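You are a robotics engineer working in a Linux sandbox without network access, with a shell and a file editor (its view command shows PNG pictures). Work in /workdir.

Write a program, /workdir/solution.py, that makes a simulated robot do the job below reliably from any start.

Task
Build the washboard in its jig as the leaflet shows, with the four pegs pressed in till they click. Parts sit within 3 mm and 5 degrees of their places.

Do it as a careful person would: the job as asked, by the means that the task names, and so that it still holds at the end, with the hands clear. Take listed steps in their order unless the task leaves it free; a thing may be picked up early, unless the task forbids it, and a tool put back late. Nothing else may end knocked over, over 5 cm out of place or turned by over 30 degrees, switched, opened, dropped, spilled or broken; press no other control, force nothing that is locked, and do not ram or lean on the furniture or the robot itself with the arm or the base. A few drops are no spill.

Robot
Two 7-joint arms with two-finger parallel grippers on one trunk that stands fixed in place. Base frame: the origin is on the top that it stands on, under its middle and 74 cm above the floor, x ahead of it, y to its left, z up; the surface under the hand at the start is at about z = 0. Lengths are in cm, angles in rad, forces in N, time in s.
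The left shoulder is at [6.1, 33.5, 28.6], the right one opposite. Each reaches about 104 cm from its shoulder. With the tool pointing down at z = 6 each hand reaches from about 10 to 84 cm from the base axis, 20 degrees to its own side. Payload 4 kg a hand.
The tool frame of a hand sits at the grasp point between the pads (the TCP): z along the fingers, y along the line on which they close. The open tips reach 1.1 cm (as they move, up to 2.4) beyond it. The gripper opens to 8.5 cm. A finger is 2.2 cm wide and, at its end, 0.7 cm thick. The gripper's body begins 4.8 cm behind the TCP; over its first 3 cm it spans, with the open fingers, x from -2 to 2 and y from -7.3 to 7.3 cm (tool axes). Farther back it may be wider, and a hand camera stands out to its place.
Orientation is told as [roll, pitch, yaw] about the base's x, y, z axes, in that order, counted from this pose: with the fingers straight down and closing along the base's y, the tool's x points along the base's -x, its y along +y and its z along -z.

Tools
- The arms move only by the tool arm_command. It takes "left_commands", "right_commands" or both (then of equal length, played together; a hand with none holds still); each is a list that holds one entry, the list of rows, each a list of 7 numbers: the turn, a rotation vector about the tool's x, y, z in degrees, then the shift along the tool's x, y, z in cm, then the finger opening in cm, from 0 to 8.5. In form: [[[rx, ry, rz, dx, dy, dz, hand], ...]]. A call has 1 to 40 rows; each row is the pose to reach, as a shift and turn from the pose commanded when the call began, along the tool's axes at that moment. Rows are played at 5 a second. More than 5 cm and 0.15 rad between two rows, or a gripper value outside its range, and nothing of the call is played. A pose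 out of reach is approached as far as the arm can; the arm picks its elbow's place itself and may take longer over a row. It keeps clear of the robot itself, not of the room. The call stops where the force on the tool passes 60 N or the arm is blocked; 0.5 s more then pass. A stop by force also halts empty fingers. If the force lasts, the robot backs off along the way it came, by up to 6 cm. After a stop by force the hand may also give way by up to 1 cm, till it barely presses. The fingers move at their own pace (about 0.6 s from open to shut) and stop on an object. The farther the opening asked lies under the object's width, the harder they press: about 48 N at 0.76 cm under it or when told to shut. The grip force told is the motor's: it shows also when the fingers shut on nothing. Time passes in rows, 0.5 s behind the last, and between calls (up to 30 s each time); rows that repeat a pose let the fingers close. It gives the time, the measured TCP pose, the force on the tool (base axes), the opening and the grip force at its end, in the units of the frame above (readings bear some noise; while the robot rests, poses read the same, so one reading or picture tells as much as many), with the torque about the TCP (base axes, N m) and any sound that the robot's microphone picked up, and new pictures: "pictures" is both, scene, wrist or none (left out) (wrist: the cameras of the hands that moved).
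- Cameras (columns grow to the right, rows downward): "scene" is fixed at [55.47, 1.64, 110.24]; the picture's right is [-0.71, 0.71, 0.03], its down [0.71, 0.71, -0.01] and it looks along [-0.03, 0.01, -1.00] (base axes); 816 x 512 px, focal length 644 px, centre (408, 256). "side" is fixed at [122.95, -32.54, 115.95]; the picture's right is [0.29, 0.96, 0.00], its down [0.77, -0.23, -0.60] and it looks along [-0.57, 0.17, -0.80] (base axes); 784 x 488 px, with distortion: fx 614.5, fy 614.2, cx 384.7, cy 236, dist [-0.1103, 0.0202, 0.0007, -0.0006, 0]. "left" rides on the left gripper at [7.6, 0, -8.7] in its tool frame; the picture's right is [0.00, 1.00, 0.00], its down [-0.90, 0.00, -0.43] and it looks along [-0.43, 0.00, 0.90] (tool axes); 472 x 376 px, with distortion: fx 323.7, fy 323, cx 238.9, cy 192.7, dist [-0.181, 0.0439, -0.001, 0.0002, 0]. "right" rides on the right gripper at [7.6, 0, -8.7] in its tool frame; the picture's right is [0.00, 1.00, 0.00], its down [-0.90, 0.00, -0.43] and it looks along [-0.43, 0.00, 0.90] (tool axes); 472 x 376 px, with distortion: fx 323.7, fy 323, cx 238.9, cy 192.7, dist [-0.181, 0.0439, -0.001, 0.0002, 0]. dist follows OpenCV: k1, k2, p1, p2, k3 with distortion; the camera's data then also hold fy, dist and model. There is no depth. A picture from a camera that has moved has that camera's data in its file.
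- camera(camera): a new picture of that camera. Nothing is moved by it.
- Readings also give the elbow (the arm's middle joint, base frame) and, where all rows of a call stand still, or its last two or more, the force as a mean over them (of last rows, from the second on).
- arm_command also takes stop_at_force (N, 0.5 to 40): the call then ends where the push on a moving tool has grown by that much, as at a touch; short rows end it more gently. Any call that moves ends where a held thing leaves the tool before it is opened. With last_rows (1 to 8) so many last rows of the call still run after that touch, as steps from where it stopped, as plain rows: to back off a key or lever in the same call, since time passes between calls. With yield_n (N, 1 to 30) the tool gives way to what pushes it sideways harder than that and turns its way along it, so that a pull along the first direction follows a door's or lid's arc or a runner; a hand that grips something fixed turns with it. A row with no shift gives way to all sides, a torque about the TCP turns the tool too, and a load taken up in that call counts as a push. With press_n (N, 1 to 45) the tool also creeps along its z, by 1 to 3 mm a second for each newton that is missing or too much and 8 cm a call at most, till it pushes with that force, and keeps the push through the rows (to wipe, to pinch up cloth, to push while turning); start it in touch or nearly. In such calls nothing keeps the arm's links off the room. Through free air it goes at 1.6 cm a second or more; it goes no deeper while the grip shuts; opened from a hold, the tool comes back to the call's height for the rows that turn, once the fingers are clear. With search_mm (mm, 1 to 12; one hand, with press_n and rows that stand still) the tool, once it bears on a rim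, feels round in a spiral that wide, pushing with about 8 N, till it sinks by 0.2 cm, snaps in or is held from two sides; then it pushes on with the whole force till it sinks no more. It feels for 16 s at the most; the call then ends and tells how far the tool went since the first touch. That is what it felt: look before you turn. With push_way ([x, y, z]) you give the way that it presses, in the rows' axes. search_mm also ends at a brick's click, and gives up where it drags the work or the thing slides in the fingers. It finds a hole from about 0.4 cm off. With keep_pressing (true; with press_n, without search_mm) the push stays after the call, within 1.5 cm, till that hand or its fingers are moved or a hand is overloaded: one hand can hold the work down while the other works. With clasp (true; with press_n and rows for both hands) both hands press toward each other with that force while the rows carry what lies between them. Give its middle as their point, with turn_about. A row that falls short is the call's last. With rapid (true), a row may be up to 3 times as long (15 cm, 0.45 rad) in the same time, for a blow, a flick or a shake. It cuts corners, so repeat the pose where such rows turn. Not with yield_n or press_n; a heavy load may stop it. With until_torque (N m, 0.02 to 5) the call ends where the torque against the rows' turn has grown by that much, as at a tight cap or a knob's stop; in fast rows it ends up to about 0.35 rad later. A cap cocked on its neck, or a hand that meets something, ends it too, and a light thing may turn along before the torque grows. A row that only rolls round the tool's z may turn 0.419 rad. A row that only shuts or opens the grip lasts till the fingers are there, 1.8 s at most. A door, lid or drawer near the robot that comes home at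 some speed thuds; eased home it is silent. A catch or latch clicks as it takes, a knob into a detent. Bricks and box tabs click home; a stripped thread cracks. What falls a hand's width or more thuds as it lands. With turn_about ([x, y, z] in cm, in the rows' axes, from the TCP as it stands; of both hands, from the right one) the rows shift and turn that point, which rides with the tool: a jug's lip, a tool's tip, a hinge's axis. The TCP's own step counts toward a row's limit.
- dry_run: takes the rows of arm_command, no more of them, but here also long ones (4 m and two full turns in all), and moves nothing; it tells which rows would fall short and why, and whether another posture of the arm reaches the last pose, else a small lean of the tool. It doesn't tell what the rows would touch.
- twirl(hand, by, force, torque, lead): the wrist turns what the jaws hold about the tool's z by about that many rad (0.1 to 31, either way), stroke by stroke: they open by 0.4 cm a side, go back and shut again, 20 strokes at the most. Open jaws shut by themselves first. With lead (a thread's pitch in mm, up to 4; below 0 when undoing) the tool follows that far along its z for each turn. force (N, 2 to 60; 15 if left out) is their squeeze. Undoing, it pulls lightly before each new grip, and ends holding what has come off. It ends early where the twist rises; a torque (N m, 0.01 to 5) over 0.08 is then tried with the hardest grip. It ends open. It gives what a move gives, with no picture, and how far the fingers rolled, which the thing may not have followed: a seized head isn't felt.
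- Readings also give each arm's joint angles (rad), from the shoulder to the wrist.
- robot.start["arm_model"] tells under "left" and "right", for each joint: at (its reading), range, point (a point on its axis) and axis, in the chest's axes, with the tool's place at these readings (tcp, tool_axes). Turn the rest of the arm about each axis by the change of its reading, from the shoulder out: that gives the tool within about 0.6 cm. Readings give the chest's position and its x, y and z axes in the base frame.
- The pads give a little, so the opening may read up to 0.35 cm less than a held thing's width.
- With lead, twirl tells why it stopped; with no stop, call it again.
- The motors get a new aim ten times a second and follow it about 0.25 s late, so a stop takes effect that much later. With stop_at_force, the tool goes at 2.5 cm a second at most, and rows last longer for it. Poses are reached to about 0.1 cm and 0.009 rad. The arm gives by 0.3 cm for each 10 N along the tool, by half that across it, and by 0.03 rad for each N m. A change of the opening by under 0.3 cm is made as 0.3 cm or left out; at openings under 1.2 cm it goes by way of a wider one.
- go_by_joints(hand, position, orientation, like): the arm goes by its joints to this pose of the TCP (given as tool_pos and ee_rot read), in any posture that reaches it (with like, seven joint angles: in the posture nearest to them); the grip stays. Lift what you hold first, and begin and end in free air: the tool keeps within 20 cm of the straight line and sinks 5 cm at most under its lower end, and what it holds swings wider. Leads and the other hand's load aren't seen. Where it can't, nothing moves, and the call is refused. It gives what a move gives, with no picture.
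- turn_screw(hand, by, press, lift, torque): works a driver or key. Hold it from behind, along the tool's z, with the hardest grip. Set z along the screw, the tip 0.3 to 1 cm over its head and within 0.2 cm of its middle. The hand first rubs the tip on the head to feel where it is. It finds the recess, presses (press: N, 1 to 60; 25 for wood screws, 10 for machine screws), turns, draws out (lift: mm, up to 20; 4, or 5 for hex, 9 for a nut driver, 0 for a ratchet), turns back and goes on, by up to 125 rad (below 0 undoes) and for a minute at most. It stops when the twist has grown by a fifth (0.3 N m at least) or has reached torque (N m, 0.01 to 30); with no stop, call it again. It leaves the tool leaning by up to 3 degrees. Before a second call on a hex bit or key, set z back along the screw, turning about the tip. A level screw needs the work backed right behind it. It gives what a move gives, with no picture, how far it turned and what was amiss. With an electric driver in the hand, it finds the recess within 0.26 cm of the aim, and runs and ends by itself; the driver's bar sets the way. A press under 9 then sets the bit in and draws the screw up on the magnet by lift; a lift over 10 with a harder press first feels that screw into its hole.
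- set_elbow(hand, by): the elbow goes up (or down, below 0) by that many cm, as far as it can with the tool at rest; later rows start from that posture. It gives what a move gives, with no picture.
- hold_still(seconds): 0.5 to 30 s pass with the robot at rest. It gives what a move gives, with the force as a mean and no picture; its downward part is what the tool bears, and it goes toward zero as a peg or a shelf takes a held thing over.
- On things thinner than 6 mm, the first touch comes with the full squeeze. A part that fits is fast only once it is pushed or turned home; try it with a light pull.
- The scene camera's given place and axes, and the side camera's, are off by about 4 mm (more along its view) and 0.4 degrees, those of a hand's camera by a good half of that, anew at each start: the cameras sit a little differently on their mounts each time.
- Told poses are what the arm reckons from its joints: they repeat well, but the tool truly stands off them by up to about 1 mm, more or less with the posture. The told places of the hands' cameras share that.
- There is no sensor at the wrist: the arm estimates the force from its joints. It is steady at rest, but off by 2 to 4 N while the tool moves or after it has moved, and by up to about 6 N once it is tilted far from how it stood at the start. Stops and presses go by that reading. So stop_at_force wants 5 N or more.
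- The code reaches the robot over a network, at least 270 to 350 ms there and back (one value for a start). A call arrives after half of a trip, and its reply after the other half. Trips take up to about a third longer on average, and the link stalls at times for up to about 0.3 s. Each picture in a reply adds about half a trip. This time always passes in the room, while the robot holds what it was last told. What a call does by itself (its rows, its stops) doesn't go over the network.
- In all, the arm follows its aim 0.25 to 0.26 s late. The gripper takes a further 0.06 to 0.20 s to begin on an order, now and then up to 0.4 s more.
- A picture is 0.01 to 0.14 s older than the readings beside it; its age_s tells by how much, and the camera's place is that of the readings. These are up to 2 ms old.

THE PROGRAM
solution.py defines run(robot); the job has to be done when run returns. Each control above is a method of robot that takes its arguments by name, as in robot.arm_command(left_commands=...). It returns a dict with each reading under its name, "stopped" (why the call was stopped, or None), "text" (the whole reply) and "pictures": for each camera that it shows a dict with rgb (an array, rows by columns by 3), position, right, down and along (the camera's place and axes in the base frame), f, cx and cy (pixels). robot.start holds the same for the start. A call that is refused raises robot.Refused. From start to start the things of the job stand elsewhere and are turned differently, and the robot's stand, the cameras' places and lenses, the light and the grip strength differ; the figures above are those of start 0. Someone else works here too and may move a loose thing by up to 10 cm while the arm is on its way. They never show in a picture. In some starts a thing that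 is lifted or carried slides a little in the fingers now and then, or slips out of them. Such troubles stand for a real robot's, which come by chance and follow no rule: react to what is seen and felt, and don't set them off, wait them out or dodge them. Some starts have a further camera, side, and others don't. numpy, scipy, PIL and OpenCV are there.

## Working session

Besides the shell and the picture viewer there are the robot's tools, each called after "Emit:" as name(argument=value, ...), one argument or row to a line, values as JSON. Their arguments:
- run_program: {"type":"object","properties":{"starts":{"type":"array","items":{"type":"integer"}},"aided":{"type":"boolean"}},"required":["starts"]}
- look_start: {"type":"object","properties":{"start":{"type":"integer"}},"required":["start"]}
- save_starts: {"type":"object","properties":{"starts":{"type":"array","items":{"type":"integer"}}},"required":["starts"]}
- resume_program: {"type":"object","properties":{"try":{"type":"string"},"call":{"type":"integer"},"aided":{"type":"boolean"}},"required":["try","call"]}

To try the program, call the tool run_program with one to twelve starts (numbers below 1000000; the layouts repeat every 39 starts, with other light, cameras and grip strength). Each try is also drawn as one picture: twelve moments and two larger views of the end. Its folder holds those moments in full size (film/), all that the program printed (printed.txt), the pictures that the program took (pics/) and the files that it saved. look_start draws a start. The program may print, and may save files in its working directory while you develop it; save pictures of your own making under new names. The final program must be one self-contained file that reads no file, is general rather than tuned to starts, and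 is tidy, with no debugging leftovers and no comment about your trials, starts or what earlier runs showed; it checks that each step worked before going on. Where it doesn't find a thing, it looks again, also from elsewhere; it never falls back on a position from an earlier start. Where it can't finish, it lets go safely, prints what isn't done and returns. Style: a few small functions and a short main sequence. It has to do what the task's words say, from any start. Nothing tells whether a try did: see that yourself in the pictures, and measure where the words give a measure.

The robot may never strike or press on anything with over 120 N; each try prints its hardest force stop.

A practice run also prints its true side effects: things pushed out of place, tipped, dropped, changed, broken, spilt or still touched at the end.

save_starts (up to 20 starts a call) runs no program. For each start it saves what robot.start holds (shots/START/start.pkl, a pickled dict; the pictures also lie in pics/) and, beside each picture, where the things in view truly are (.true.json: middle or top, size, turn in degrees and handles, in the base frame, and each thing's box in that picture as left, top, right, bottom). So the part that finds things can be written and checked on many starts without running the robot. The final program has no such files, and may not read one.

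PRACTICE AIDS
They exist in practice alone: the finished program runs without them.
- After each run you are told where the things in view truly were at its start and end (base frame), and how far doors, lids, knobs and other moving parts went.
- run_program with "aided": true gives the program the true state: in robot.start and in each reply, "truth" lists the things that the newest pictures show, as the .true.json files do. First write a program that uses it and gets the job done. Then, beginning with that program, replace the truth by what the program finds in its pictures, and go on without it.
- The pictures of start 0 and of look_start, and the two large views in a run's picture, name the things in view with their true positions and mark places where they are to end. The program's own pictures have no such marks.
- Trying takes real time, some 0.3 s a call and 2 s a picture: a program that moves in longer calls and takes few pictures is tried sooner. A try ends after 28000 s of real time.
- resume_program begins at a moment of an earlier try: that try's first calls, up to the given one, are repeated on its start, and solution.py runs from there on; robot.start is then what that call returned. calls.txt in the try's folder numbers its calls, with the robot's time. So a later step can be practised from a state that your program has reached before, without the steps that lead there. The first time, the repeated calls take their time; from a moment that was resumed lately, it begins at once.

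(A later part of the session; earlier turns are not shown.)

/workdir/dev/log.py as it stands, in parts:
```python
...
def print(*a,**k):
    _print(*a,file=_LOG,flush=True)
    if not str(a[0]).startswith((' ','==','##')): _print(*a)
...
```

Emit:
run_program(
  starts=[223,224,225,226,227,228,229,230,231,232,233,234],
)

```text
start 223: the program ran to its end; ended at 1683 s after 859 calls; force stops 0; side effects: none; picture: runs/044_start223/film.png
truly, at the start (base frame, cm): washboard jig middle [47.8, -0.6, 1.0], turned 94.0 degrees; washboard leg middle [65.9, -7.8, 1.8], turned -102.0 degrees; washboard leg middle [57.2, -3.0, 1.8], turned 90.0 degrees; washboard rail middle [59.1, -36.2, 9.4], turned 90.0 degrees; washboard rail middle [52.7, -36.2, 9.4], turned 90.0 degrees; washboard rail middle [46.3, -36.2, 9.4], turned 90.0 degrees; washboard rail middle [39.9, -36.2, 9.4], turned 90.0 degrees; head board middle [52.2, 29.0, 7.3], turned 90.0 degrees; ribbed panel middle [44.0, 29.0, 7.3], turned 90.0 degrees; peg middle [57.0, -27.3, 1.7], turned -146.0 degrees; peg middle [56.5, -40.7, 1.0], turned -138.0 degrees; peg middle [48.4, -27.2, 1.7], turned -41.0 degrees; peg middle [39.9, -29.4, 2.2], turned 90.0 degrees; rail board middle [49.5, -33.0, 1.5], turned 90.0 degrees; washboard leaflet middle [21.6, -0.9, 13.3], turned 108.0 degrees; leg board middle [60.5, -3.0, 0.4], turned 90.0 degrees
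truly, at the end (base frame, cm): washboard jig middle [47.8, -0.6, 1.0], turned 94.0 degrees; washboard leg middle [47.9, -0.5, 17.0], turned 94.0 degrees; washboard leg middle [47.9, -0.5, 2.0], turned 94.0 degrees; washboard rail middle [48.4, -8.5, 9.5], turned -86.0 degrees; washboard rail middle [48.9, -15.7, 9.5], turned -87.0 degrees; washboard rail middle [48.1, -3.6, 9.5], turned -86.0 degrees; washboard rail middle [47.2, 9.9, 9.5], turned -86.0 degrees; head board middle [48.7, -12.1, 9.5], turned -86.0 degrees; ribbed panel middle [47.7, 3.1, 9.5], turned 94.0 degrees; peg middle [48.5, -8.5, 18.0], turned 75.0 degrees; peg middle [47.2, 9.9, 18.0], turned 84.0 degrees; peg middle [48.9, -15.7, 18.0], turned -67.0 degrees; peg middle [48.1, -3.6, 18.0], turned -175.0 degrees; rail board middle [49.5, -33.0, 1.5], turned 90.0 degrees; panel board middle [48.1, 29.0, 1.6], turned 90.0 degrees
the peg slipped out of the hand
the washboard is built

start 224: the program ran to its end; ended at 1286 s after 673 calls; force stops 0; side effects: none; picture: runs/044_start224/film.png
truly, at the start (base frame, cm): washboard jig middle [41.7, -5.0, 1.0], turned 135.0 degrees; washboard leg middle [59.0, 6.6, 1.7], turned -52.0 degrees; washboard leg middle [51.3, 3.7, 1.8], turned 133.0 degrees; washboard rail middle [74.8, -19.5, 9.4], turned 135.0 degrees; washboard rail middle [70.3, -24.0, 9.4], turned 135.0 degrees; washboard rail middle [65.7, -28.5, 9.4], turned 135.0 degrees; washboard rail middle [61.2, -33.0, 9.4], turned 135.0 degrees; head board middle [23.5, 22.4, 7.3], turned 132.0 degrees; ribbed panel middle [17.5, 16.9, 7.3], turned 132.0 degrees; peg middle [70.0, -14.7, 2.2], turned 135.0 degrees; peg middle [73.9, -13.1, 1.0], turned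 -75.0 degrees; peg middle [59.4, -19.0, 1.0], turned -120.0 degrees; peg middle [56.4, -28.2, 2.2], turned 135.0 degrees; rail board middle [65.8, -24.0, 1.5], turned 135.0 degrees; washboard leaflet middle [25.6, -22.3, 13.3], turned 125.0 degrees; leg board middle [51.6, 4.8, 0.4], turned 134.0 degrees
truly, at the end (base frame, cm): washboard jig middle [41.7, -5.0, 1.0], turned 135.0 degrees; washboard leg middle [41.8, -5.0, 17.0], turned 135.0 degrees; washboard leg middle [41.8, -5.0, 2.0], turned 135.0 degrees; washboard rail middle [34.4, 2.4, 9.5], turned 135.0 degrees; washboard rail middle [44.0, -7.2, 9.5], turned -45.0 degrees; washboard rail middle [47.4, -10.7, 9.5], turned 135.0 degrees; washboard rail middle [52.5, -15.8, 9.5], turned 135.0 degrees; head board middle [50.0, -13.3, 9.5], turned 135.0 degrees; ribbed panel middle [39.1, -2.4, 9.5], turned 135.0 degrees; peg middle [52.5, -15.8, 18.0], turned 2.0 degrees; peg middle [34.4, 2.4, 18.0], turned 116.0 degrees; peg middle [44.0, -7.2, 18.0], turned -160.0 degrees; peg middle [47.4, -10.7, 18.0], turned 32.0 degrees; washboard leaflet middle [25.6, -22.3, 13.3], turned 125.0 degrees
the washboard is built

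start 225: the program ran to its end; ended at 1696 s after 856 calls; force stops 0; side effects: none; picture: runs/044_start225/film.png
truly, at the start (base frame, cm): washboard jig middle [41.0, 2.0, 1.0], turned 90.0 degrees; washboard leg middle [58.4, 2.5, 1.8], turned 86.0 degrees; washboard leg middle [51.8, 2.9, 1.8], turned 86.0 degrees; washboard rail middle [54.1, -31.2, 9.4], turned 90.0 degrees; washboard rail middle [47.7, -31.2, 9.4], turned 90.0 degrees; washboard rail middle [41.3, -31.2, 9.4], turned 90.0 degrees; washboard rail middle [34.9, -31.2, 9.4], turned 90.0 degrees; head board middle [47.0, 33.5, 7.3], turned 94.0 degrees; ribbed panel middle [38.8, 32.9, 7.3], turned 94.0 degrees; peg middle [53.1, -26.8, 1.7], turned -102.0 degrees; peg middle [50.1, -20.2, 1.0], turned 8.0 degrees; peg middle [37.9, -36.7, 1.0], turned -144.0 degrees; peg middle [34.9, -24.4, 2.2], turned 90.0 degrees; leg board middle [55.1, 2.7, 0.4], turned 86.0 degrees; rail board middle [44.5, -28.0, 1.5], turned 90.0 degrees; washboard leaflet middle [16.4, 0.6, 13.3], turned 89.0 degrees
truly, at the end (base frame, cm): washboard jig middle [41.0, 2.0, 1.0], turned 90.0 degrees; washboard leg middle [41.1, 2.0, 2.0], turned 90.0 degrees; washboard leg middle [41.1, 2.0, 17.0], turned 90.0 degrees; washboard rail middle [41.1, -13.3, 9.5], turned 90.0 degrees; washboard rail middle [41.1, -6.0, 9.5], turned 90.0 degrees; washboard rail middle [41.1, -1.0, 9.5], turned 90.0 degrees; washboard rail middle [41.1, 12.5, 9.5], turned -90.0 degrees; head board middle [41.2, -9.6, 9.5], turned 90.0 degrees; ribbed panel middle [41.2, 5.7, 9.5], turned 90.0 degrees; peg middle [41.1, 12.5, 18.0], turned -117.0 degrees; peg middle [41.1, -1.0, 18.0], turned 93.0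 degrees; peg middle [41.1, -6.0, 18.0], turned 93.0 degrees; peg middle [41.1, -13.2, 18.0], turned -117.0 degrees; panel board middle [42.8, 33.2, 1.6], turned 94.0 degrees; rail board middle [44.5, -28.0, 1.5], turned 90.0 degrees
the fingers met something beside the leg
the leg is not where it was
the washboard is built

start 226: the program ran to its end; ended at 1255 s after 684 calls; force stops 0; side effects: none; picture: runs/044_start226/film.png
truly, at the start (base frame, cm): washboard jig middle [40.0, -3.5, 1.0], turned -42.0 degrees; washboard leg middle [55.2, 7.7, 1.8], turned 130.0 degrees; washboard leg middle [50.2, 3.4, 1.8], turned 130.0 degrees; washboard rail middle [74.5, -19.2, 9.4], turned 135.0 degrees; washboard rail middle [69.9, -23.7, 9.4], turned 135.0 degrees; washboard rail middle [65.4, -28.2, 9.4], turned 135.0 degrees; washboard rail middle [60.9, -32.7, 9.4], turned 135.0 degrees; head board middle [23.5, 22.1, 7.3], turned 135.0 degrees; ribbed panel middle [17.7, 16.3, 7.3], turned 135.0 degrees; peg middle [69.6, -14.4, 2.2], turned 135.0 degrees; peg middle [65.1, -18.9, 2.2], turned 135.0 degrees; peg middle [68.4, -34.3, 1.0], turned -161.0 degrees; peg middle [56.1, -27.9, 2.2], turned 135.0 degrees; washboard leaflet middle [27.7, -22.8, 13.3], turned 143.0 degrees; leg board middle [52.7, 5.5, 0.4], turned 130.0 degrees; rail board middle [65.4, -23.7, 1.5], turned 135.0 degrees
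truly, at the end (base frame, cm): washboard jig middle [40.0, -3.5, 1.0], turned -42.0 degrees; washboard leg middle [40.0, -3.4, 17.0], turned -42.0 degrees; washboard leg middle [40.0, -3.4, 2.0], turned -42.0 degrees; washboard rail middle [47.9, -10.3, 9.5], turned -42.0 degrees; washboard rail middle [37.8, -1.4, 9.5], turned 138.0 degrees; washboard rail middle [34.0, 1.9, 9.5], turned -42.0 degrees; washboard rail middle [28.6, 6.7, 9.5], turned -41.0 degrees; head board middle [31.3, 4.4, 9.5], turned -41.0 degrees; ribbed panel middle [42.8, -5.8, 9.5], turned -42.0 degrees; peg middle [37.8, -1.4, 18.0], turned -164.0 degrees; peg middle [28.6, 6.7, 18.0], turned -34.0 degrees; peg middle [47.9, -10.3, 18.0], turned -15.0 degrees; peg middle [34.0, 1.9, 18.0], turned -172.0 degrees; washboard leaflet middle [27.7, -22.8, 13.3], turned 143.0 degrees
the ribbed panel did not come up with the hand
the washboard is built

start 227: the program ran to its end; ended at 1253 s after 659 calls; force stops 0; side effects: none; picture: runs/044_start227/film.png
truly, at the start (base frame, cm): washboard jig middle [41.0, 2.0, 1.0], turned 90.0 degrees; washboard leg middle [60.7, 2.7, 1.8], turned 91.0 degrees; washboard leg middle [54.1, 2.6, 1.8], turned 91.0 degrees; washboard rail middle [54.1, -31.2, 9.4], turned 90.0 degrees; washboard rail middle [47.7, -31.2, 9.4], turned 90.0 degrees; washboard rail middle [41.3, -31.2, 9.4], turned 90.0 degrees; washboard rail middle [34.9, -31.2, 9.4], turned 90.0 degrees; head board middle [47.1, 34.3, 7.3], turned 90.0 degrees; ribbed panel middle [38.9, 34.4, 7.3], turned 90.0 degrees; peg middle [54.1, -24.4, 2.2], turned 90.0 degrees; peg middle [47.7, -24.4, 2.2], turned 90.0 degrees; peg middle [31.3, -20.1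, 1.0], turned -17.0 degrees; peg middle [34.9, -24.4, 2.2], turned 90.0 degrees; leg board middle [57.4, 2.7, 0.4], turned 91.0 degrees; rail board middle [44.5, -28.0, 1.5], turned 90.0 degrees; washboard leaflet middle [17.0, -4.2, 13.3], turned 92.0 degrees
truly, at the end (base frame, cm): washboard jig middle [41.0, 2.0, 1.0], turned 90.0 degrees; washboard leg middle [41.0, 1.9, 17.0], turned 90.0 degrees; washboard leg middle [41.0, 1.9, 2.0], turned 90.0 degrees; washboard rail middle [41.0, -13.3, 9.5], turned 90.0 degrees; washboard rail middle [41.0, -6.1, 9.5], turned -90.0 degrees; washboard rail middle [41.0, -1.1, 9.5], turned -90.0 degrees; washboard rail middle [41.0, 12.4, 9.5], turned -90.0 degrees; head board middle [41.0, -9.7, 9.5], turned 90.0 degrees; ribbed panel middle [41.0, 5.6, 9.5], turned -90.0 degrees; peg middle [41.0, -6.1, 18.0], turned -116.0 degrees; peg middle [41.0, -13.3, 18.0], turned 160.0 degrees; peg middle [41.0, 12.4, 18.0], turned -49.0 degrees; peg middle [41.0, -1.1, 18.0], turned -18.0 degrees; panel board middle [42.9, 34.4, 1.6], turned 90.0 degrees; rail board middle [44.5, -28.0, 1.5], turned 90.0 degrees
the washboard is built

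start 228: the program ran to its end; ended at 1194 s after 653 calls; force stops 0; side effects: none; picture: runs/044_start228/film.png
truly, at the start (base frame, cm): washboard jig middle [46.4, -4.6, 1.0], turned 83.0 degrees; washboard leg middle [64.3, -2.3, 1.8], turned 88.0 degrees; washboard leg middle [57.7, -2.1, 1.8], turned 88.0 degrees; washboard rail middle [59.1, -36.2, 9.4], turned 90.0 degrees; washboard rail middle [52.7, -36.2, 9.4], turned 90.0 degrees; washboard rail middle [46.3, -36.2, 9.4], turned 90.0 degrees; washboard rail middle [39.9, -36.2, 9.4], turned 90.0 degrees; head board middle [52.2, 29.0, 7.3], turned 90.0 degrees; ribbed panel middle [44.0, 29.0, 7.3], turned 90.0 degrees; peg middle [59.1, -29.4, 2.2], turned 90.0 degrees; peg middle [52.7, -29.4, 2.2], turned 90.0 degrees; peg middle [46.5, -26.8, 1.8], turned -116.0 degrees; peg middle [39.9, -29.4, 2.2], turned 90.0 degrees; rail board middle [49.5, -33.0, 1.5], turned 90.0 degrees; washboard leaflet middle [19.8, -1.3, 13.3], turned 79.0 degrees; leg board middle [61.0, -2.2, 0.4], turned 88.0 degrees
truly, at the end (base frame, cm): washboard jig middle [46.4, -4.6, 1.0], turned 83.0 degrees; washboard leg middle [46.5, -4.5, 17.0], turned 83.0 degrees; washboard leg middle [46.5, -4.5, 2.0], turned 83.0 degrees; washboard rail middle [45.6, -12.4, 9.5], turned 83.0 degrees; washboard rail middle [44.7, -19.6, 9.5], turned 83.0 degrees; washboard rail middle [46.2, -7.5, 9.5], turned 83.0 degrees; washboard rail middle [47.8, 6.0, 9.5], turned -97.0 degrees; head board middle [45.2, -16.0, 9.5], turned 83.0 degrees; ribbed panel middle [47.0, -0.8, 9.5], turned 83.0 degrees; peg middle [47.8, 6.0, 18.0], turned -71.0 degrees; peg middle [45.6, -12.4, 18.0], turned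 -27.0 degrees; peg middle [46.2, -7.5, 18.0], turned 38.0 degrees; peg middle [44.7, -19.6, 18.0], turned -170.0 degrees; rail board middle [49.5, -33.0, 1.5], turned 90.0 degrees; panel board middle [48.0, 29.0, 1.6], turned 90.0 degrees
the washboard is built

start 229: the program ran to its end; ended at 1274 s after 674 calls; force stops 0; side effects: none; picture: runs/044_start229/film.png
truly, at the start (base frame, cm): washboard jig middle [41.7, -5.0, 1.0], turned 135.0 degrees; washboard leg middle [55.8, 8.5, 1.8], turned 131.0 degrees; washboard leg middle [48.6, 6.3, 1.8], turned -41.0 degrees; washboard rail middle [74.5, -19.2, 9.4], turned 135.0 degrees; washboard rail middle [69.9, -23.7, 9.4], turned 135.0 degrees; washboard rail middle [65.4, -28.2, 9.4], turned 135.0 degrees; washboard rail middle [60.9, -32.7, 9.4], turned 135.0 degrees; head board middle [23.5, 22.1, 7.3], turned 135.0 degrees; ribbed panel middle [17.7, 16.3, 7.3], turned 135.0 degrees; peg middle [69.6, -14.4, 2.2], turned 135.0 degrees; peg middle [67.6, -10.3, 1.0], turned -49.0 degrees; peg middle [62.3, -37.9, 1.0], turned -102.0 degrees; peg middle [56.1, -27.9, 2.2], turned 135.0 degrees; rail board middle [65.4, -23.7, 1.5], turned 135.0 degrees; leg board middle [53.3, 6.4, 0.4], turned 131.0 degrees; pen pot middle [44.5, -72.8, 4.9], turned 155.0 degrees
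truly, at the end (base frame, cm): washboard jig middle [41.7, -4.9, 1.0], turned 135.0 degrees; washboard leg middle [41.8, -4.9, 2.0], turned 135.0 degrees; washboard leg middle [41.8, -4.9, 17.0], turned 135.0 degrees; washboard rail middle [34.4, 2.6, 9.5], turned 135.0 degrees; washboard rail middle [43.9, -7.0, 9.5], turned -45.0 degrees; washboard rail middle [52.5, -15.6, 9.5], turned -45.0 degrees; washboard rail middle [47.4, -10.5, 9.5], turned -45.0 degrees; head board middle [50.0, -13.1, 9.5], turned -45.0 degrees; ribbed panel middle [39.2, -2.2, 9.5], turned 135.0 degrees; peg middle [52.5, -15.6, 18.0], turned -107.0 degrees; peg middle [34.4, 2.6, 18.0], turned 56.0 degrees; peg middle [43.9, -7.0, 18.0], turned 164.0 degrees; peg middle [47.4, -10.5, 18.0], turned -166.0 degrees; washboard leaflet middle [21.3, -17.5, 13.3], turned 138.0 degrees
the washboard is built

start 230: the program ran to its end; ended at 1307 s after 655 calls; force stops 0; side effects: none; picture: runs/044_start230/film.png
truly, at the start (base frame, cm): washboard jig middle [41.7, -5.0, 1.0], turned 135.0 degrees; washboard leg middle [52.8, 8.6, 1.8], turned 141.0 degrees; washboard leg middle [48.7, 3.5, 1.8], turned 141.0 degrees; washboard rail middle [74.5, -19.2, 9.4], turned 135.0 degrees; washboard rail middle [69.9, -23.7, 9.4], turned 135.0 degrees; washboard rail middle [65.4, -28.2, 9.4], turned 135.0 degrees; washboard rail middle [60.9, -32.7, 9.4], turned 135.0 degrees; head board middle [23.7, 21.4, 7.3], turned 132.0 degrees; ribbed panel middle [17.6, 15.9, 7.3], turned 132.0 degrees; peg middle [69.6, -14.4, 2.2], turned 135.0 degrees; peg middle [63.3, -15.6, 1.0], turned 96.0 degrees; peg middle [68.4, -32.7, 1.0], turned 22.0 degrees; peg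 middle [56.1, -27.9, 2.2], turned 135.0 degrees; leg board middle [50.8, 6.0, 0.4], turned 141.0 degrees; pen pot middle [44.5, -72.8, 4.9], turned 155.0 degrees; rail board middle [65.4, -23.7, 1.5], turned 135.0 degrees
truly, at the end (base frame, cm): washboard jig middle [41.7, -5.0, 1.0], turned 135.0 degrees; washboard leg middle [41.6, -4.9, 2.0], turned 135.0 degrees; washboard leg middle [41.6, -4.9, 17.0], turned 135.0 degrees; washboard rail middle [34.2, 2.6, 9.5], turned 135.0 degrees; washboard rail middle [43.8, -7.0, 9.5], turned -45.0 degrees; washboard rail middle [52.3, -15.7, 9.5], turned 135.0 degrees; washboard rail middle [47.3, -10.6, 9.5], turned 135.0 degrees; head board middle [49.8, -13.1, 9.5], turned 135.0 degrees; ribbed panel middle [39.0, -2.2, 9.5], turned -45.0 degrees; peg middle [47.3, -10.6, 18.0], turned 61.0 degrees; peg middle [43.8, -7.0, 18.0], turned 54.0 degrees; peg middle [34.2, 2.6, 18.0], turned 149.0 degrees; peg middle [52.3, -15.7, 18.0], turned 86.0 degrees; washboard leaflet middle [22.5, -18.5, 13.3], turned 134.0 degrees
the washboard is built

start 231: the program ran to its end; ended at 1448 s after 740 calls; force stops 0; side effects: none; picture: runs/044_start231/film.png
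truly, at the start (base frame, cm): washboard jig middle [46.0, -3.0, 1.0], turned 90.0 degrees; washboard leg middle [66.4, 4.5, 1.8], turned 85.0 degrees; washboard leg middle [57.4, -3.4, 1.8], turned 89.0 degrees; washboard rail middle [58.9, -34.6, 9.4], turned 92.0 degrees; washboard rail middle [52.5, -34.8, 9.4], turned 92.0 degrees; washboard rail middle [46.1, -35.0, 9.4], turned 92.0 degrees; washboard rail middle [39.7, -35.3, 9.4], turned 92.0 degrees; head board middle [52.2, 29.0, 7.3], turned 90.0 degrees; ribbed panel middle [44.0, 29.0, 7.3], turned 90.0 degrees; peg middle [56.4, -30.8, 1.8], turned 166.0 degrees; peg middle [61.0, -30.7, 1.8], turned 157.0 degrees; peg middle [35.8, -29.7, 1.0], turned 8.0 degrees; peg middle [39.5, -28.5, 2.2], turned 92.0 degrees; rail board middle [49.2, -31.7, 1.5], turned 92.0 degrees; washboard leaflet middle [19.8, -3.0, 13.3], turned 96.0 degrees; leg board middle [60.7, -3.4, 0.4], turned 89.0 degrees
truly, at the end (base frame, cm): washboard jig middle [46.0, -3.0, 1.0], turned 90.0 degrees; washboard leg middle [46.1, -3.0, 17.0], turned 90.0 degrees; washboard leg middle [46.1, -3.0, 2.0], turned 90.0 degrees; washboard rail middle [46.1, -18.2, 9.5], turned -90.0 degrees; washboard rail middle [46.1, -11.0, 9.5], turned -90.0 degrees; washboard rail middle [46.1, -6.0, 9.5], turned 90.0 degrees; washboard rail middle [46.1, 7.5, 9.5], turned -90.0 degrees; head board middle [46.1, -14.7, 9.5], turned 90.0 degrees; ribbed panel middle [46.2, 0.7, 9.5], turned 90.0 degrees; peg middle [46.1, 7.5, 18.0], turned 146.0 degrees; peg middle [46.1, -11.0, 18.0], turned 111.0 degrees; peg middle [46.1, -6.0, 18.0], turned 163.0 degrees; peg middle [46.1, -18.3, 18.0], turned 109.0 degrees; rail board middle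 [49.2, -31.8, 1.5], turned 92.0 degrees; panel board middle [48.0, 29.0, 1.6], turned 90.0 degrees
the head board does not sit in its place
the washboard is built

start 232: the program ran to its end; ended at 1286 s after 690 calls; force stops 0; side effects: none; picture: runs/044_start232/film.png
truly, at the start (base frame, cm): washboard jig middle [46.0, -3.0, 1.0], turned 90.0 degrees; washboard leg middle [65.6, 10.3, 1.8], turned 83.0 degrees; washboard leg middle [59.2, -1.3, 1.8], turned 87.0 degrees; washboard rail middle [59.1, -36.2, 9.4], turned 90.0 degrees; washboard rail middle [52.7, -36.2, 9.4], turned 90.0 degrees; washboard rail middle [46.3, -36.2, 9.4], turned 90.0 degrees; washboard rail middle [39.9, -36.2, 9.4], turned 90.0 degrees; head board middle [52.2, 29.0, 7.3], turned 90.0 degrees; ribbed panel middle [44.0, 29.0, 7.3], turned 90.0 degrees; peg middle [59.1, -29.4, 2.2], turned 90.0 degrees; peg middle [54.8, -20.3, 1.0], turned -87.0 degrees; peg middle [46.3, -29.4, 2.2], turned 90.0 degrees; peg middle [39.9, -29.4, 2.2], turned 90.0 degrees; rail board middle [49.5, -33.0, 1.5], turned 90.0 degrees; washboard leaflet middle [23.0, 4.9, 13.3], turned 84.0 degrees; leg board middle [62.5, -1.5, 0.4], turned 87.0 degrees
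truly, at the end (base frame, cm): washboard jig middle [46.0, -3.0, 1.0], turned 90.0 degrees; washboard leg middle [45.9, -2.9, 2.0], turned 90.0 degrees; washboard leg middle [46.0, -2.9, 17.0], turned 90.0 degrees; washboard rail middle [46.0, -10.9, 9.5], turned -90.0 degrees; washboard rail middle [45.9, -18.1, 9.5], turned 90.0 degrees; washboard rail middle [46.0, -5.9, 9.5], turned -90.0 degrees; washboard rail middle [46.0, 7.7, 9.5], turned -90.0 degrees; head board middle [46.0, -14.4, 9.5], turned 90.0 degrees; ribbed panel middle [46.0, 1.0, 9.5], turned 90.0 degrees; peg middle [46.0, -5.9, 18.0], turned 38.0 degrees; peg middle [46.0, 7.7, 18.0], turned -71.0 degrees; peg middle [45.9, -18.1, 18.0], turned 44.0 degrees; peg middle [46.0, -10.9, 18.0], turned -162.0 degrees; rail board middle [49.5, -32.9, 1.5], turned 90.0 degrees; panel board middle [48.0, 29.0, 1.6], turned 90.0 degrees
the right arm has no free way
the washboard is built

start 233: the program ran to its end; ended at 1279 s after 655 calls; force stops 0; side effects: none; picture: runs/044_start233/film.png
truly, at the start (base frame, cm): washboard jig middle [46.0, -3.0, 1.0], turned 90.0 degrees; washboard leg middle [65.8, -2.8, 1.8], turned 95.0 degrees; washboard leg middle [59.3, -3.4, 1.8], turned 95.0 degrees; washboard rail middle [59.1, -36.2, 9.4], turned 90.0 degrees; washboard rail middle [52.7, -36.2, 9.4], turned 90.0 degrees; washboard rail middle [46.3, -36.2, 9.4], turned 90.0 degrees; washboard rail middle [39.9, -36.2, 9.4], turned 90.0 degrees; head board middle [52.2, 29.0, 7.3], turned 90.0 degrees; ribbed panel middle [44.0, 29.0, 7.3], turned 90.0 degrees; peg middle [59.1, -29.4, 2.2], turned 90.0 degrees; peg middle [52.7, -29.4, 2.2], turned 90.0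 degrees; peg middle [48.2, -23.2, 0.9], turned 80.0 degrees; peg middle [39.9, -29.4, 2.2], turned 90.0 degrees; rail board middle [49.5, -33.0, 1.5], turned 90.0 degrees; washboard leaflet middle [21.5, -4.9, 13.3], turned 79.0 degrees; leg board middle [62.5, -3.1, 0.4], turned 95.0 degrees
truly, at the end (base frame, cm): washboard jig middle [46.0, -3.0, 1.0], turned 90.0 degrees; washboard leg middle [45.9, -3.0, 17.0], turned 90.0 degrees; washboard leg middle [45.9, -3.1, 2.0], turned 90.0 degrees; washboard rail middle [45.9, -11.0, 9.5], turned -90.0 degrees; washboard rail middle [45.9, -18.2, 9.5], turned -90.0 degrees; washboard rail middle [45.9, -6.0, 9.5], turned -90.0 degrees; washboard rail middle [46.0, 7.5, 9.5], turned -90.0 degrees; head board middle [45.9, -14.6, 9.5], turned -90.0 degrees; ribbed panel middle [46.0, 0.8, 9.5], turned 90.0 degrees; peg middle [45.9, -6.0, 18.0], turned -128.0 degrees; peg middle [45.9, -18.2, 18.0], turned -140.0 degrees; peg middle [46.0, 7.5, 18.0], turned 79.0 degrees; peg middle [45.9, -11.0, 18.0], turned 127.0 degrees; rail board middle [49.5, -33.0, 1.5], turned 90.0 degrees; panel board middle [47.9, 29.0, 1.6], turned 90.0 degrees
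the washboard is built

start 234: the program ran to its end; ended at 1638 s after 808 calls; force stops 0; side effects: none; picture: runs/044_start234/film.png
truly, at the start (base frame, cm): washboard jig middle [41.7, -5.0, 1.0], turned 135.0 degrees; washboard leg middle [53.8, 9.5, 1.8], turned 131.0 degrees; washboard leg middle [48.8, 5.2, 1.8], turned 131.0 degrees; washboard rail middle [74.5, -19.2, 9.4], turned 135.0 degrees; washboard rail middle [69.9, -23.7, 9.4], turned 135.0 degrees; washboard rail middle [65.4, -28.2, 9.4], turned 135.0 degrees; washboard rail middle [60.9, -32.7, 9.4], turned 135.0 degrees; head board middle [23.5, 22.6, 7.3], turned 141.0 degrees; ribbed panel middle [18.3, 16.2, 7.3], turned 141.0 degrees; peg middle [69.9, -18.6, 1.8], turned -152.0 degrees; peg middle [65.1, -18.9, 2.2], turned 135.0 degrees; peg middle [69.3, -31.4, 1.0], turned 0.0 degrees; peg middle [56.1, -27.9, 2.2], turned 135.0 degrees; leg board middle [51.3, 7.3, 0.4], turned 131.0 degrees; pen pot middle [44.5, -72.8, 4.9], turned 155.0 degrees; panel board middle [20.8, 19.3, 1.6], turned 141.0 degrees
truly, at the end (base frame, cm): washboard jig middle [41.7, -5.0, 1.0], turned 135.0 degrees; washboard leg middle [41.6, -4.9, 2.0], turned 135.0 degrees; washboard leg middle [41.6, -4.9, 17.0], turned 135.0 degrees; washboard rail middle [34.2, 2.5, 9.5], turned 135.0 degrees; washboard rail middle [43.7, -7.0, 9.5], turned -45.0 degrees; washboard rail middle [47.2, -10.5, 9.5], turned 135.0 degrees; washboard rail middle [52.3, -15.7, 9.5], turned 135.0 degrees; head board middle [49.8, -13.2, 9.5], turned 135.0 degrees; ribbed panel middle [39.0, -2.2, 9.5], turned 135.0 degrees; peg middle [34.2, 2.5, 18.0], turned 14.0 degrees; peg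 middle [52.3, -15.6, 18.0], turned 43.0 degrees; peg middle [43.7, -7.0, 18.0], turned -2.0 degrees; peg middle [47.2, -10.5, 18.0], turned 48.0 degrees; washboard leaflet middle [27.7, -22.8, 13.3], turned 131.0 degrees
the head board did not come up with the hand
the leg slipped out of the hand
the peg is not where it was
the washboard is built
```

```bash
cd /workdir; cmp solution.py sol_good5.py && echo same; ls runs/044_start225 | head; cat > t_final.py <<'EOF'
import numpy as np
# jig x,y,yaw | legs | rails | head | panel | pegs   (true end places told by the run)
D={223:((47.8,-.6,94),[(47.9,-.5),(47.9,-.5)],[(48.4,-8.5),(48.9,-15.7),(48.1,-3.6),(47.2,9.9)],(48.7,-12.1),(47.7,3.1),[(48.5,-8.5),(47.2,9.9),(48.9,-15.7),(48.1,-3.6)]),
224:((41.7,-5,135),[(41.8,-5)]*2,[(34.4,2.4),(44,-7.2),(47.4,-10.7),(52.5,-15.8)],(50,-13.3),(39.1,-2.4),[(52.5,-15.8),(34.4,2.4),(44,-7.2),(47.4,-10.7)]),
225:((41,2,90),[(41.1,2)]*2,[(41.1,-13.3),(41.1,-6),(41.1,-1),(41.1,12.5)],(41.2,-9.6),(41.2,5.7),[(41.1,12.5),(41.1,-1),(41.1,-6),(41.1,-13.2)]),
226:((40,-3.5,-42),[(40,-3.4)]*2,[(47.9,-10.3),(37.8,-1.4),(34,1.9),(28.6,6.7)],(31.3,4.4),(42.8,-5.8),[(37.8,-1.4),(28.6,6.7),(47.9,-10.3),(34,1.9)]),
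227:((41,2,90),[(41,1.9)]*2,[(41,-13.3),(41,-6.1),(41,-1.1),(41,12.4)],(41,-9.7),(41,5.6),[(41,-6.1),(41,-13.3),(41,12.4),(41,-1.1)]),
228:((46.4,-4.6,83),[(46.5,-4.5)]*2,[(45.6,-12.4),(44.7,-19.6),(46.2,-7.5),(47.8,6)],(45.2,-16),(47,-.8),[(47.8,6),(45.6,-12.4),(46.2,-7.5),(44.7,-19.6)]),
229:((41.7,-4.9,135),[(41.8,-4.9)]*2,[(34.4,2.6),(43.9,-7),(52.5,-15.6),(47.4,-10.5)],(50,-13.1),(39.2,-2.2),[(52.5,-15.6),(34.4,2.6),(43.9,-7),(47.4,-10.5)]),
230:((41.7,-5,135),[(41.6,-4.9)]*2,[(34.2,2.6),(43.8,-7),(52.3,-15.7),(47.3,-10.6)],(49.8,-13.1),(39,-2.2),[(47.3,-10.6),(43.8,-7),(34.2,2.6),(52.3,-15.7)]),
231:((46,-3,90),[(46.1,-3)]*2,[(46.1,-18.2),(46.1,-11),(46.1,-6),(46.1,7.5)],(46.1,-14.7),(46.2,.7),[(46.1,7.5),(46.1,-11),(46.1,-6),(46.1,-18.3)]),
232:((46,-3,90),[(45.9,-2.9),(46,-2.9)],[(46,-10.9),(45.9,-18.1),(46,-5.9),(46,7.7)],(46,-14.4),(46,1),[(46,-5.9),(46,7.7),(45.9,-18.1),(46,-10.9)]),
233:((46,-3,90),[(45.9,-3),(45.9,-3.1)],[(45.9,-11),(45.9,-18.2),(45.9,-6),(46,7.5)],(45.9,-14.6),(46,.8),[(45.9,-6),(45.9,-18.2),(46,7.5),(45.9,-11)]),
234:((41.7,-5,135),[(41.6,-4.9)]*2,[(34.2,2.5),(43.7,-7),(52.3,-15.7),(47.2,-10.5)],(49.8,-13.2),(39,-2.2),[(34.2,2.5),(52.3,-15.6),(43.7,-7),(47.2,-10.5)])}
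M=np.array([-15.2,-8,-3,10.5])
for s,(j,legs,rails,h,p,pegs) in D.items():
    u=np.array([np.cos(np.radians(j[2])),np.sin(np.radians(j[2]))])
    def off(o):
        e=lambda q,xs:min(np.linalg.norm(np.subtract(q,o)-x*u) for x in xs)
        return 'leg %.2f rail %.2f head %.2f panel %.2f peg %.2f'%(max(e(q,[0]) for q in legs),max(e(q,M) for q in rails),e(h,[-11.6]),e(p,[3.75]),max(e(q,M) for q in pegs))
    print(s,'from jig:',off(j[:2]),'| from leg:',off(legs[0]))
EOF
python t_final.py
```

```text
same
calls.txt
film
film.png
pics
printed.txt
solution.py
223 from jig: leg 0.14 rail 0.13 head 0.12 panel 0.17 peg 0.16 | from leg: leg 0.00 rail 0.11 head 0.03 panel 0.15 peg 0.11
224 from jig: leg 0.10 rail 0.20 head 0.14 panel 0.07 peg 0.20 | from leg: leg 0.00 rail 0.11 head 0.10 panel 0.07 peg 0.11
225 from jig: leg 0.10 rail 0.14 head 0.20 panel 0.21 peg 0.10 | from leg: leg 0.00 rail 0.10 head 0.10 panel 0.11 peg 0.00
226 from jig: leg 0.10 rail 0.25 head 0.16 panel 0.21 peg 0.25 | from leg: leg 0.00 rail 0.16 head 0.09 panel 0.11 peg 0.16
227 from jig: leg 0.10 rail 0.10 head 0.10 panel 0.15 peg 0.10 | from leg: leg 0.00 rail 0.00 head 0.00 panel 0.05 peg 0.00
228 from jig: leg 0.14 rail 0.22 head 0.24 panel 0.16 peg 0.22 | from leg: leg 0.00 rail 0.09 head 0.11 panel 0.05 peg 0.09
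229 from jig: leg 0.10 rail 0.15 head 0.10 panel 0.16 peg 0.15 | from leg: leg 0.00 rail 0.08 head 0.00 panel 0.07 peg 0.08
230 from jig: leg 0.14 rail 0.19 head 0.14 panel 0.16 peg 0.19 | from leg: leg 0.00 rail 0.08 head 0.00 panel 0.07 peg 0.08
231 from jig: leg 0.10 rail 0.10 head 0.14 panel 0.21 peg 0.14 | from leg: leg 0.00 rail 0.00 head 0.10 panel 0.11 peg 0.10
232 from jig: leg 0.14 rail 0.20 head 0.20 panel 0.25 peg 0.20 | from leg: leg 0.10 rail 0.14 head 0.14 panel 0.18 peg 0.14
233 from jig: leg 0.14 rail 0.10 head 0.10 panel 0.05 peg 0.10 | from leg: leg 0.10 rail 0.10 head 0.00 panel 0.11 peg 0.10
234 from jig: leg 0.14 rail 0.22 head 0.10 panel 0.16 peg 0.22 | from leg: leg 0.00 rail 0.08 head 0.10 panel 0.07 peg 0.08
```

View /workdir/runs/044_start225/film.png

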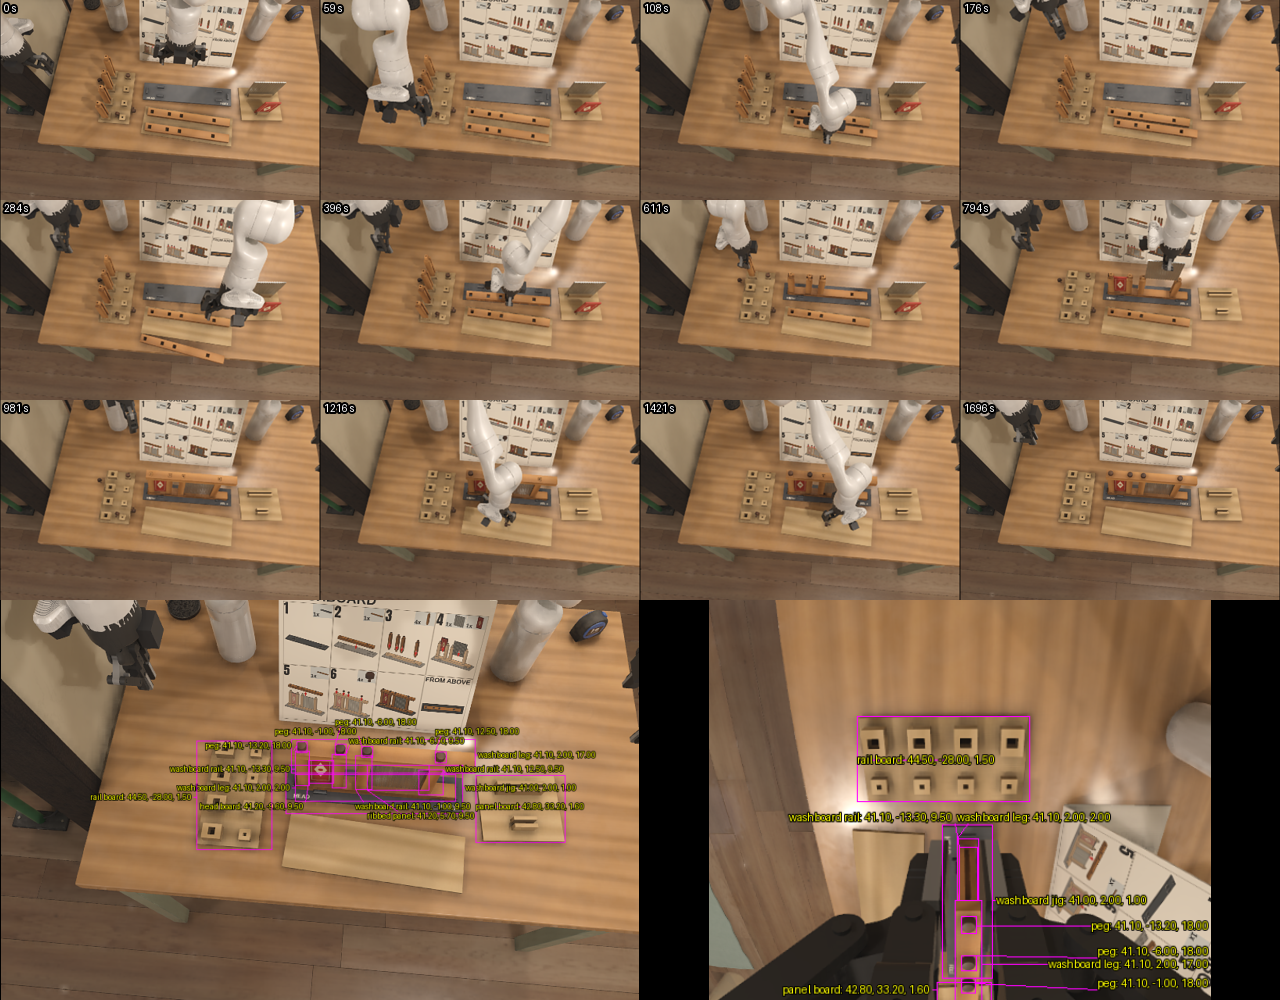

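View /workdir/runs/044_start234/film.png

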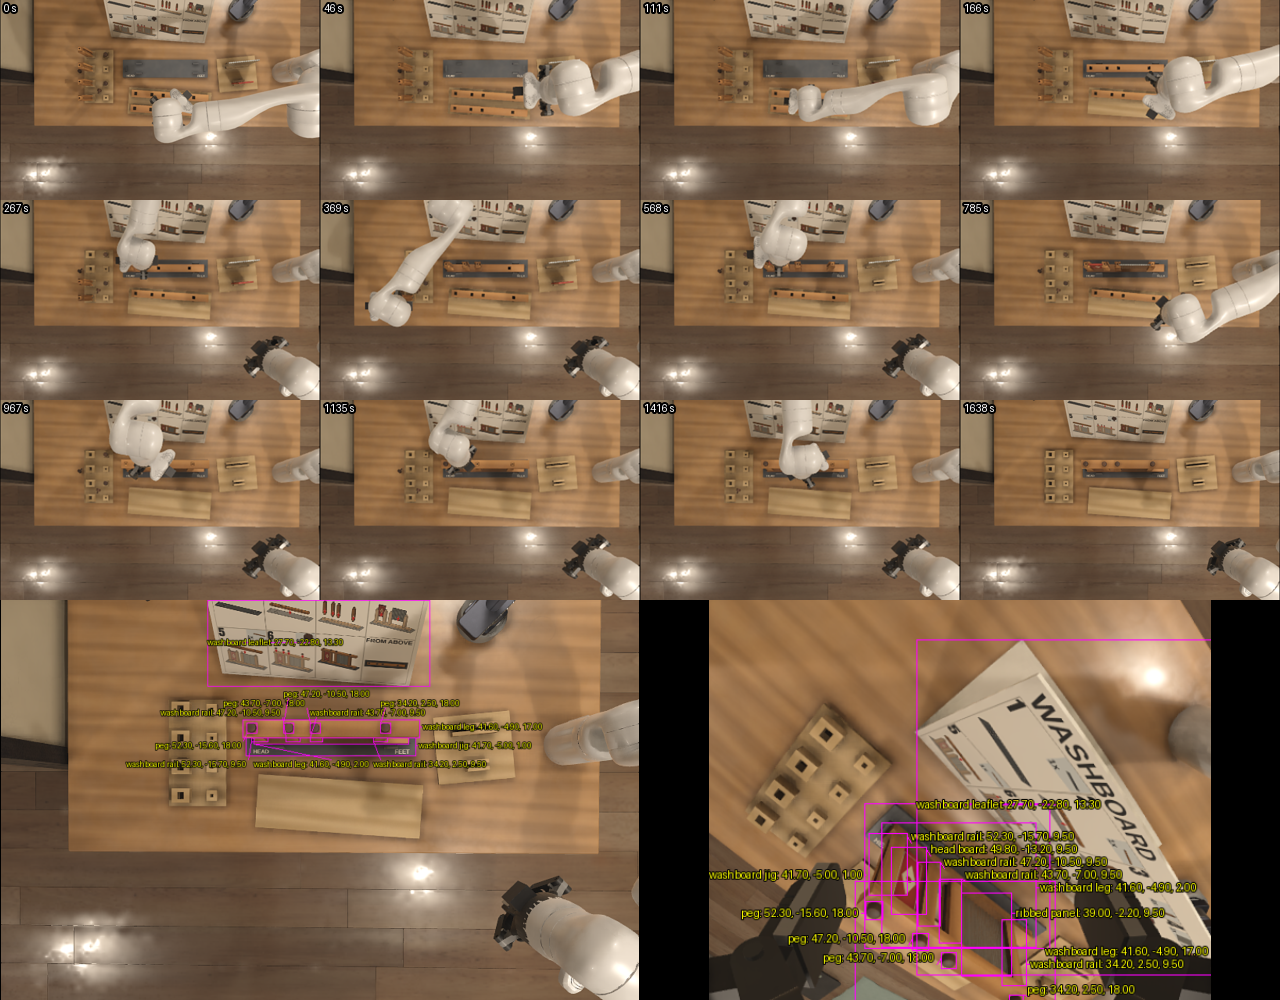

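```bash
cd /workdir && cmp solution.py sol_good5.py && echo "same as the build that was run" && python3 -m py_compile solution.py && echo compiles && wc -l solution.py && grep -nE "open\(|pickle|imwrite|imread|np\.load|np\.save|truth|\.json" solution.py; grep -nE "^(import|from) " solution.py
```

```text
same as the build that was run
compiles
1997 solution.py
7:from collections import Counter, namedtuple
8:from copy import copy
9:from itertools import product
11:import cv2
12:import numpy as np
13:from numpy.linalg import inv, norm
14:from scipy.spatial.transform import Rotation
```

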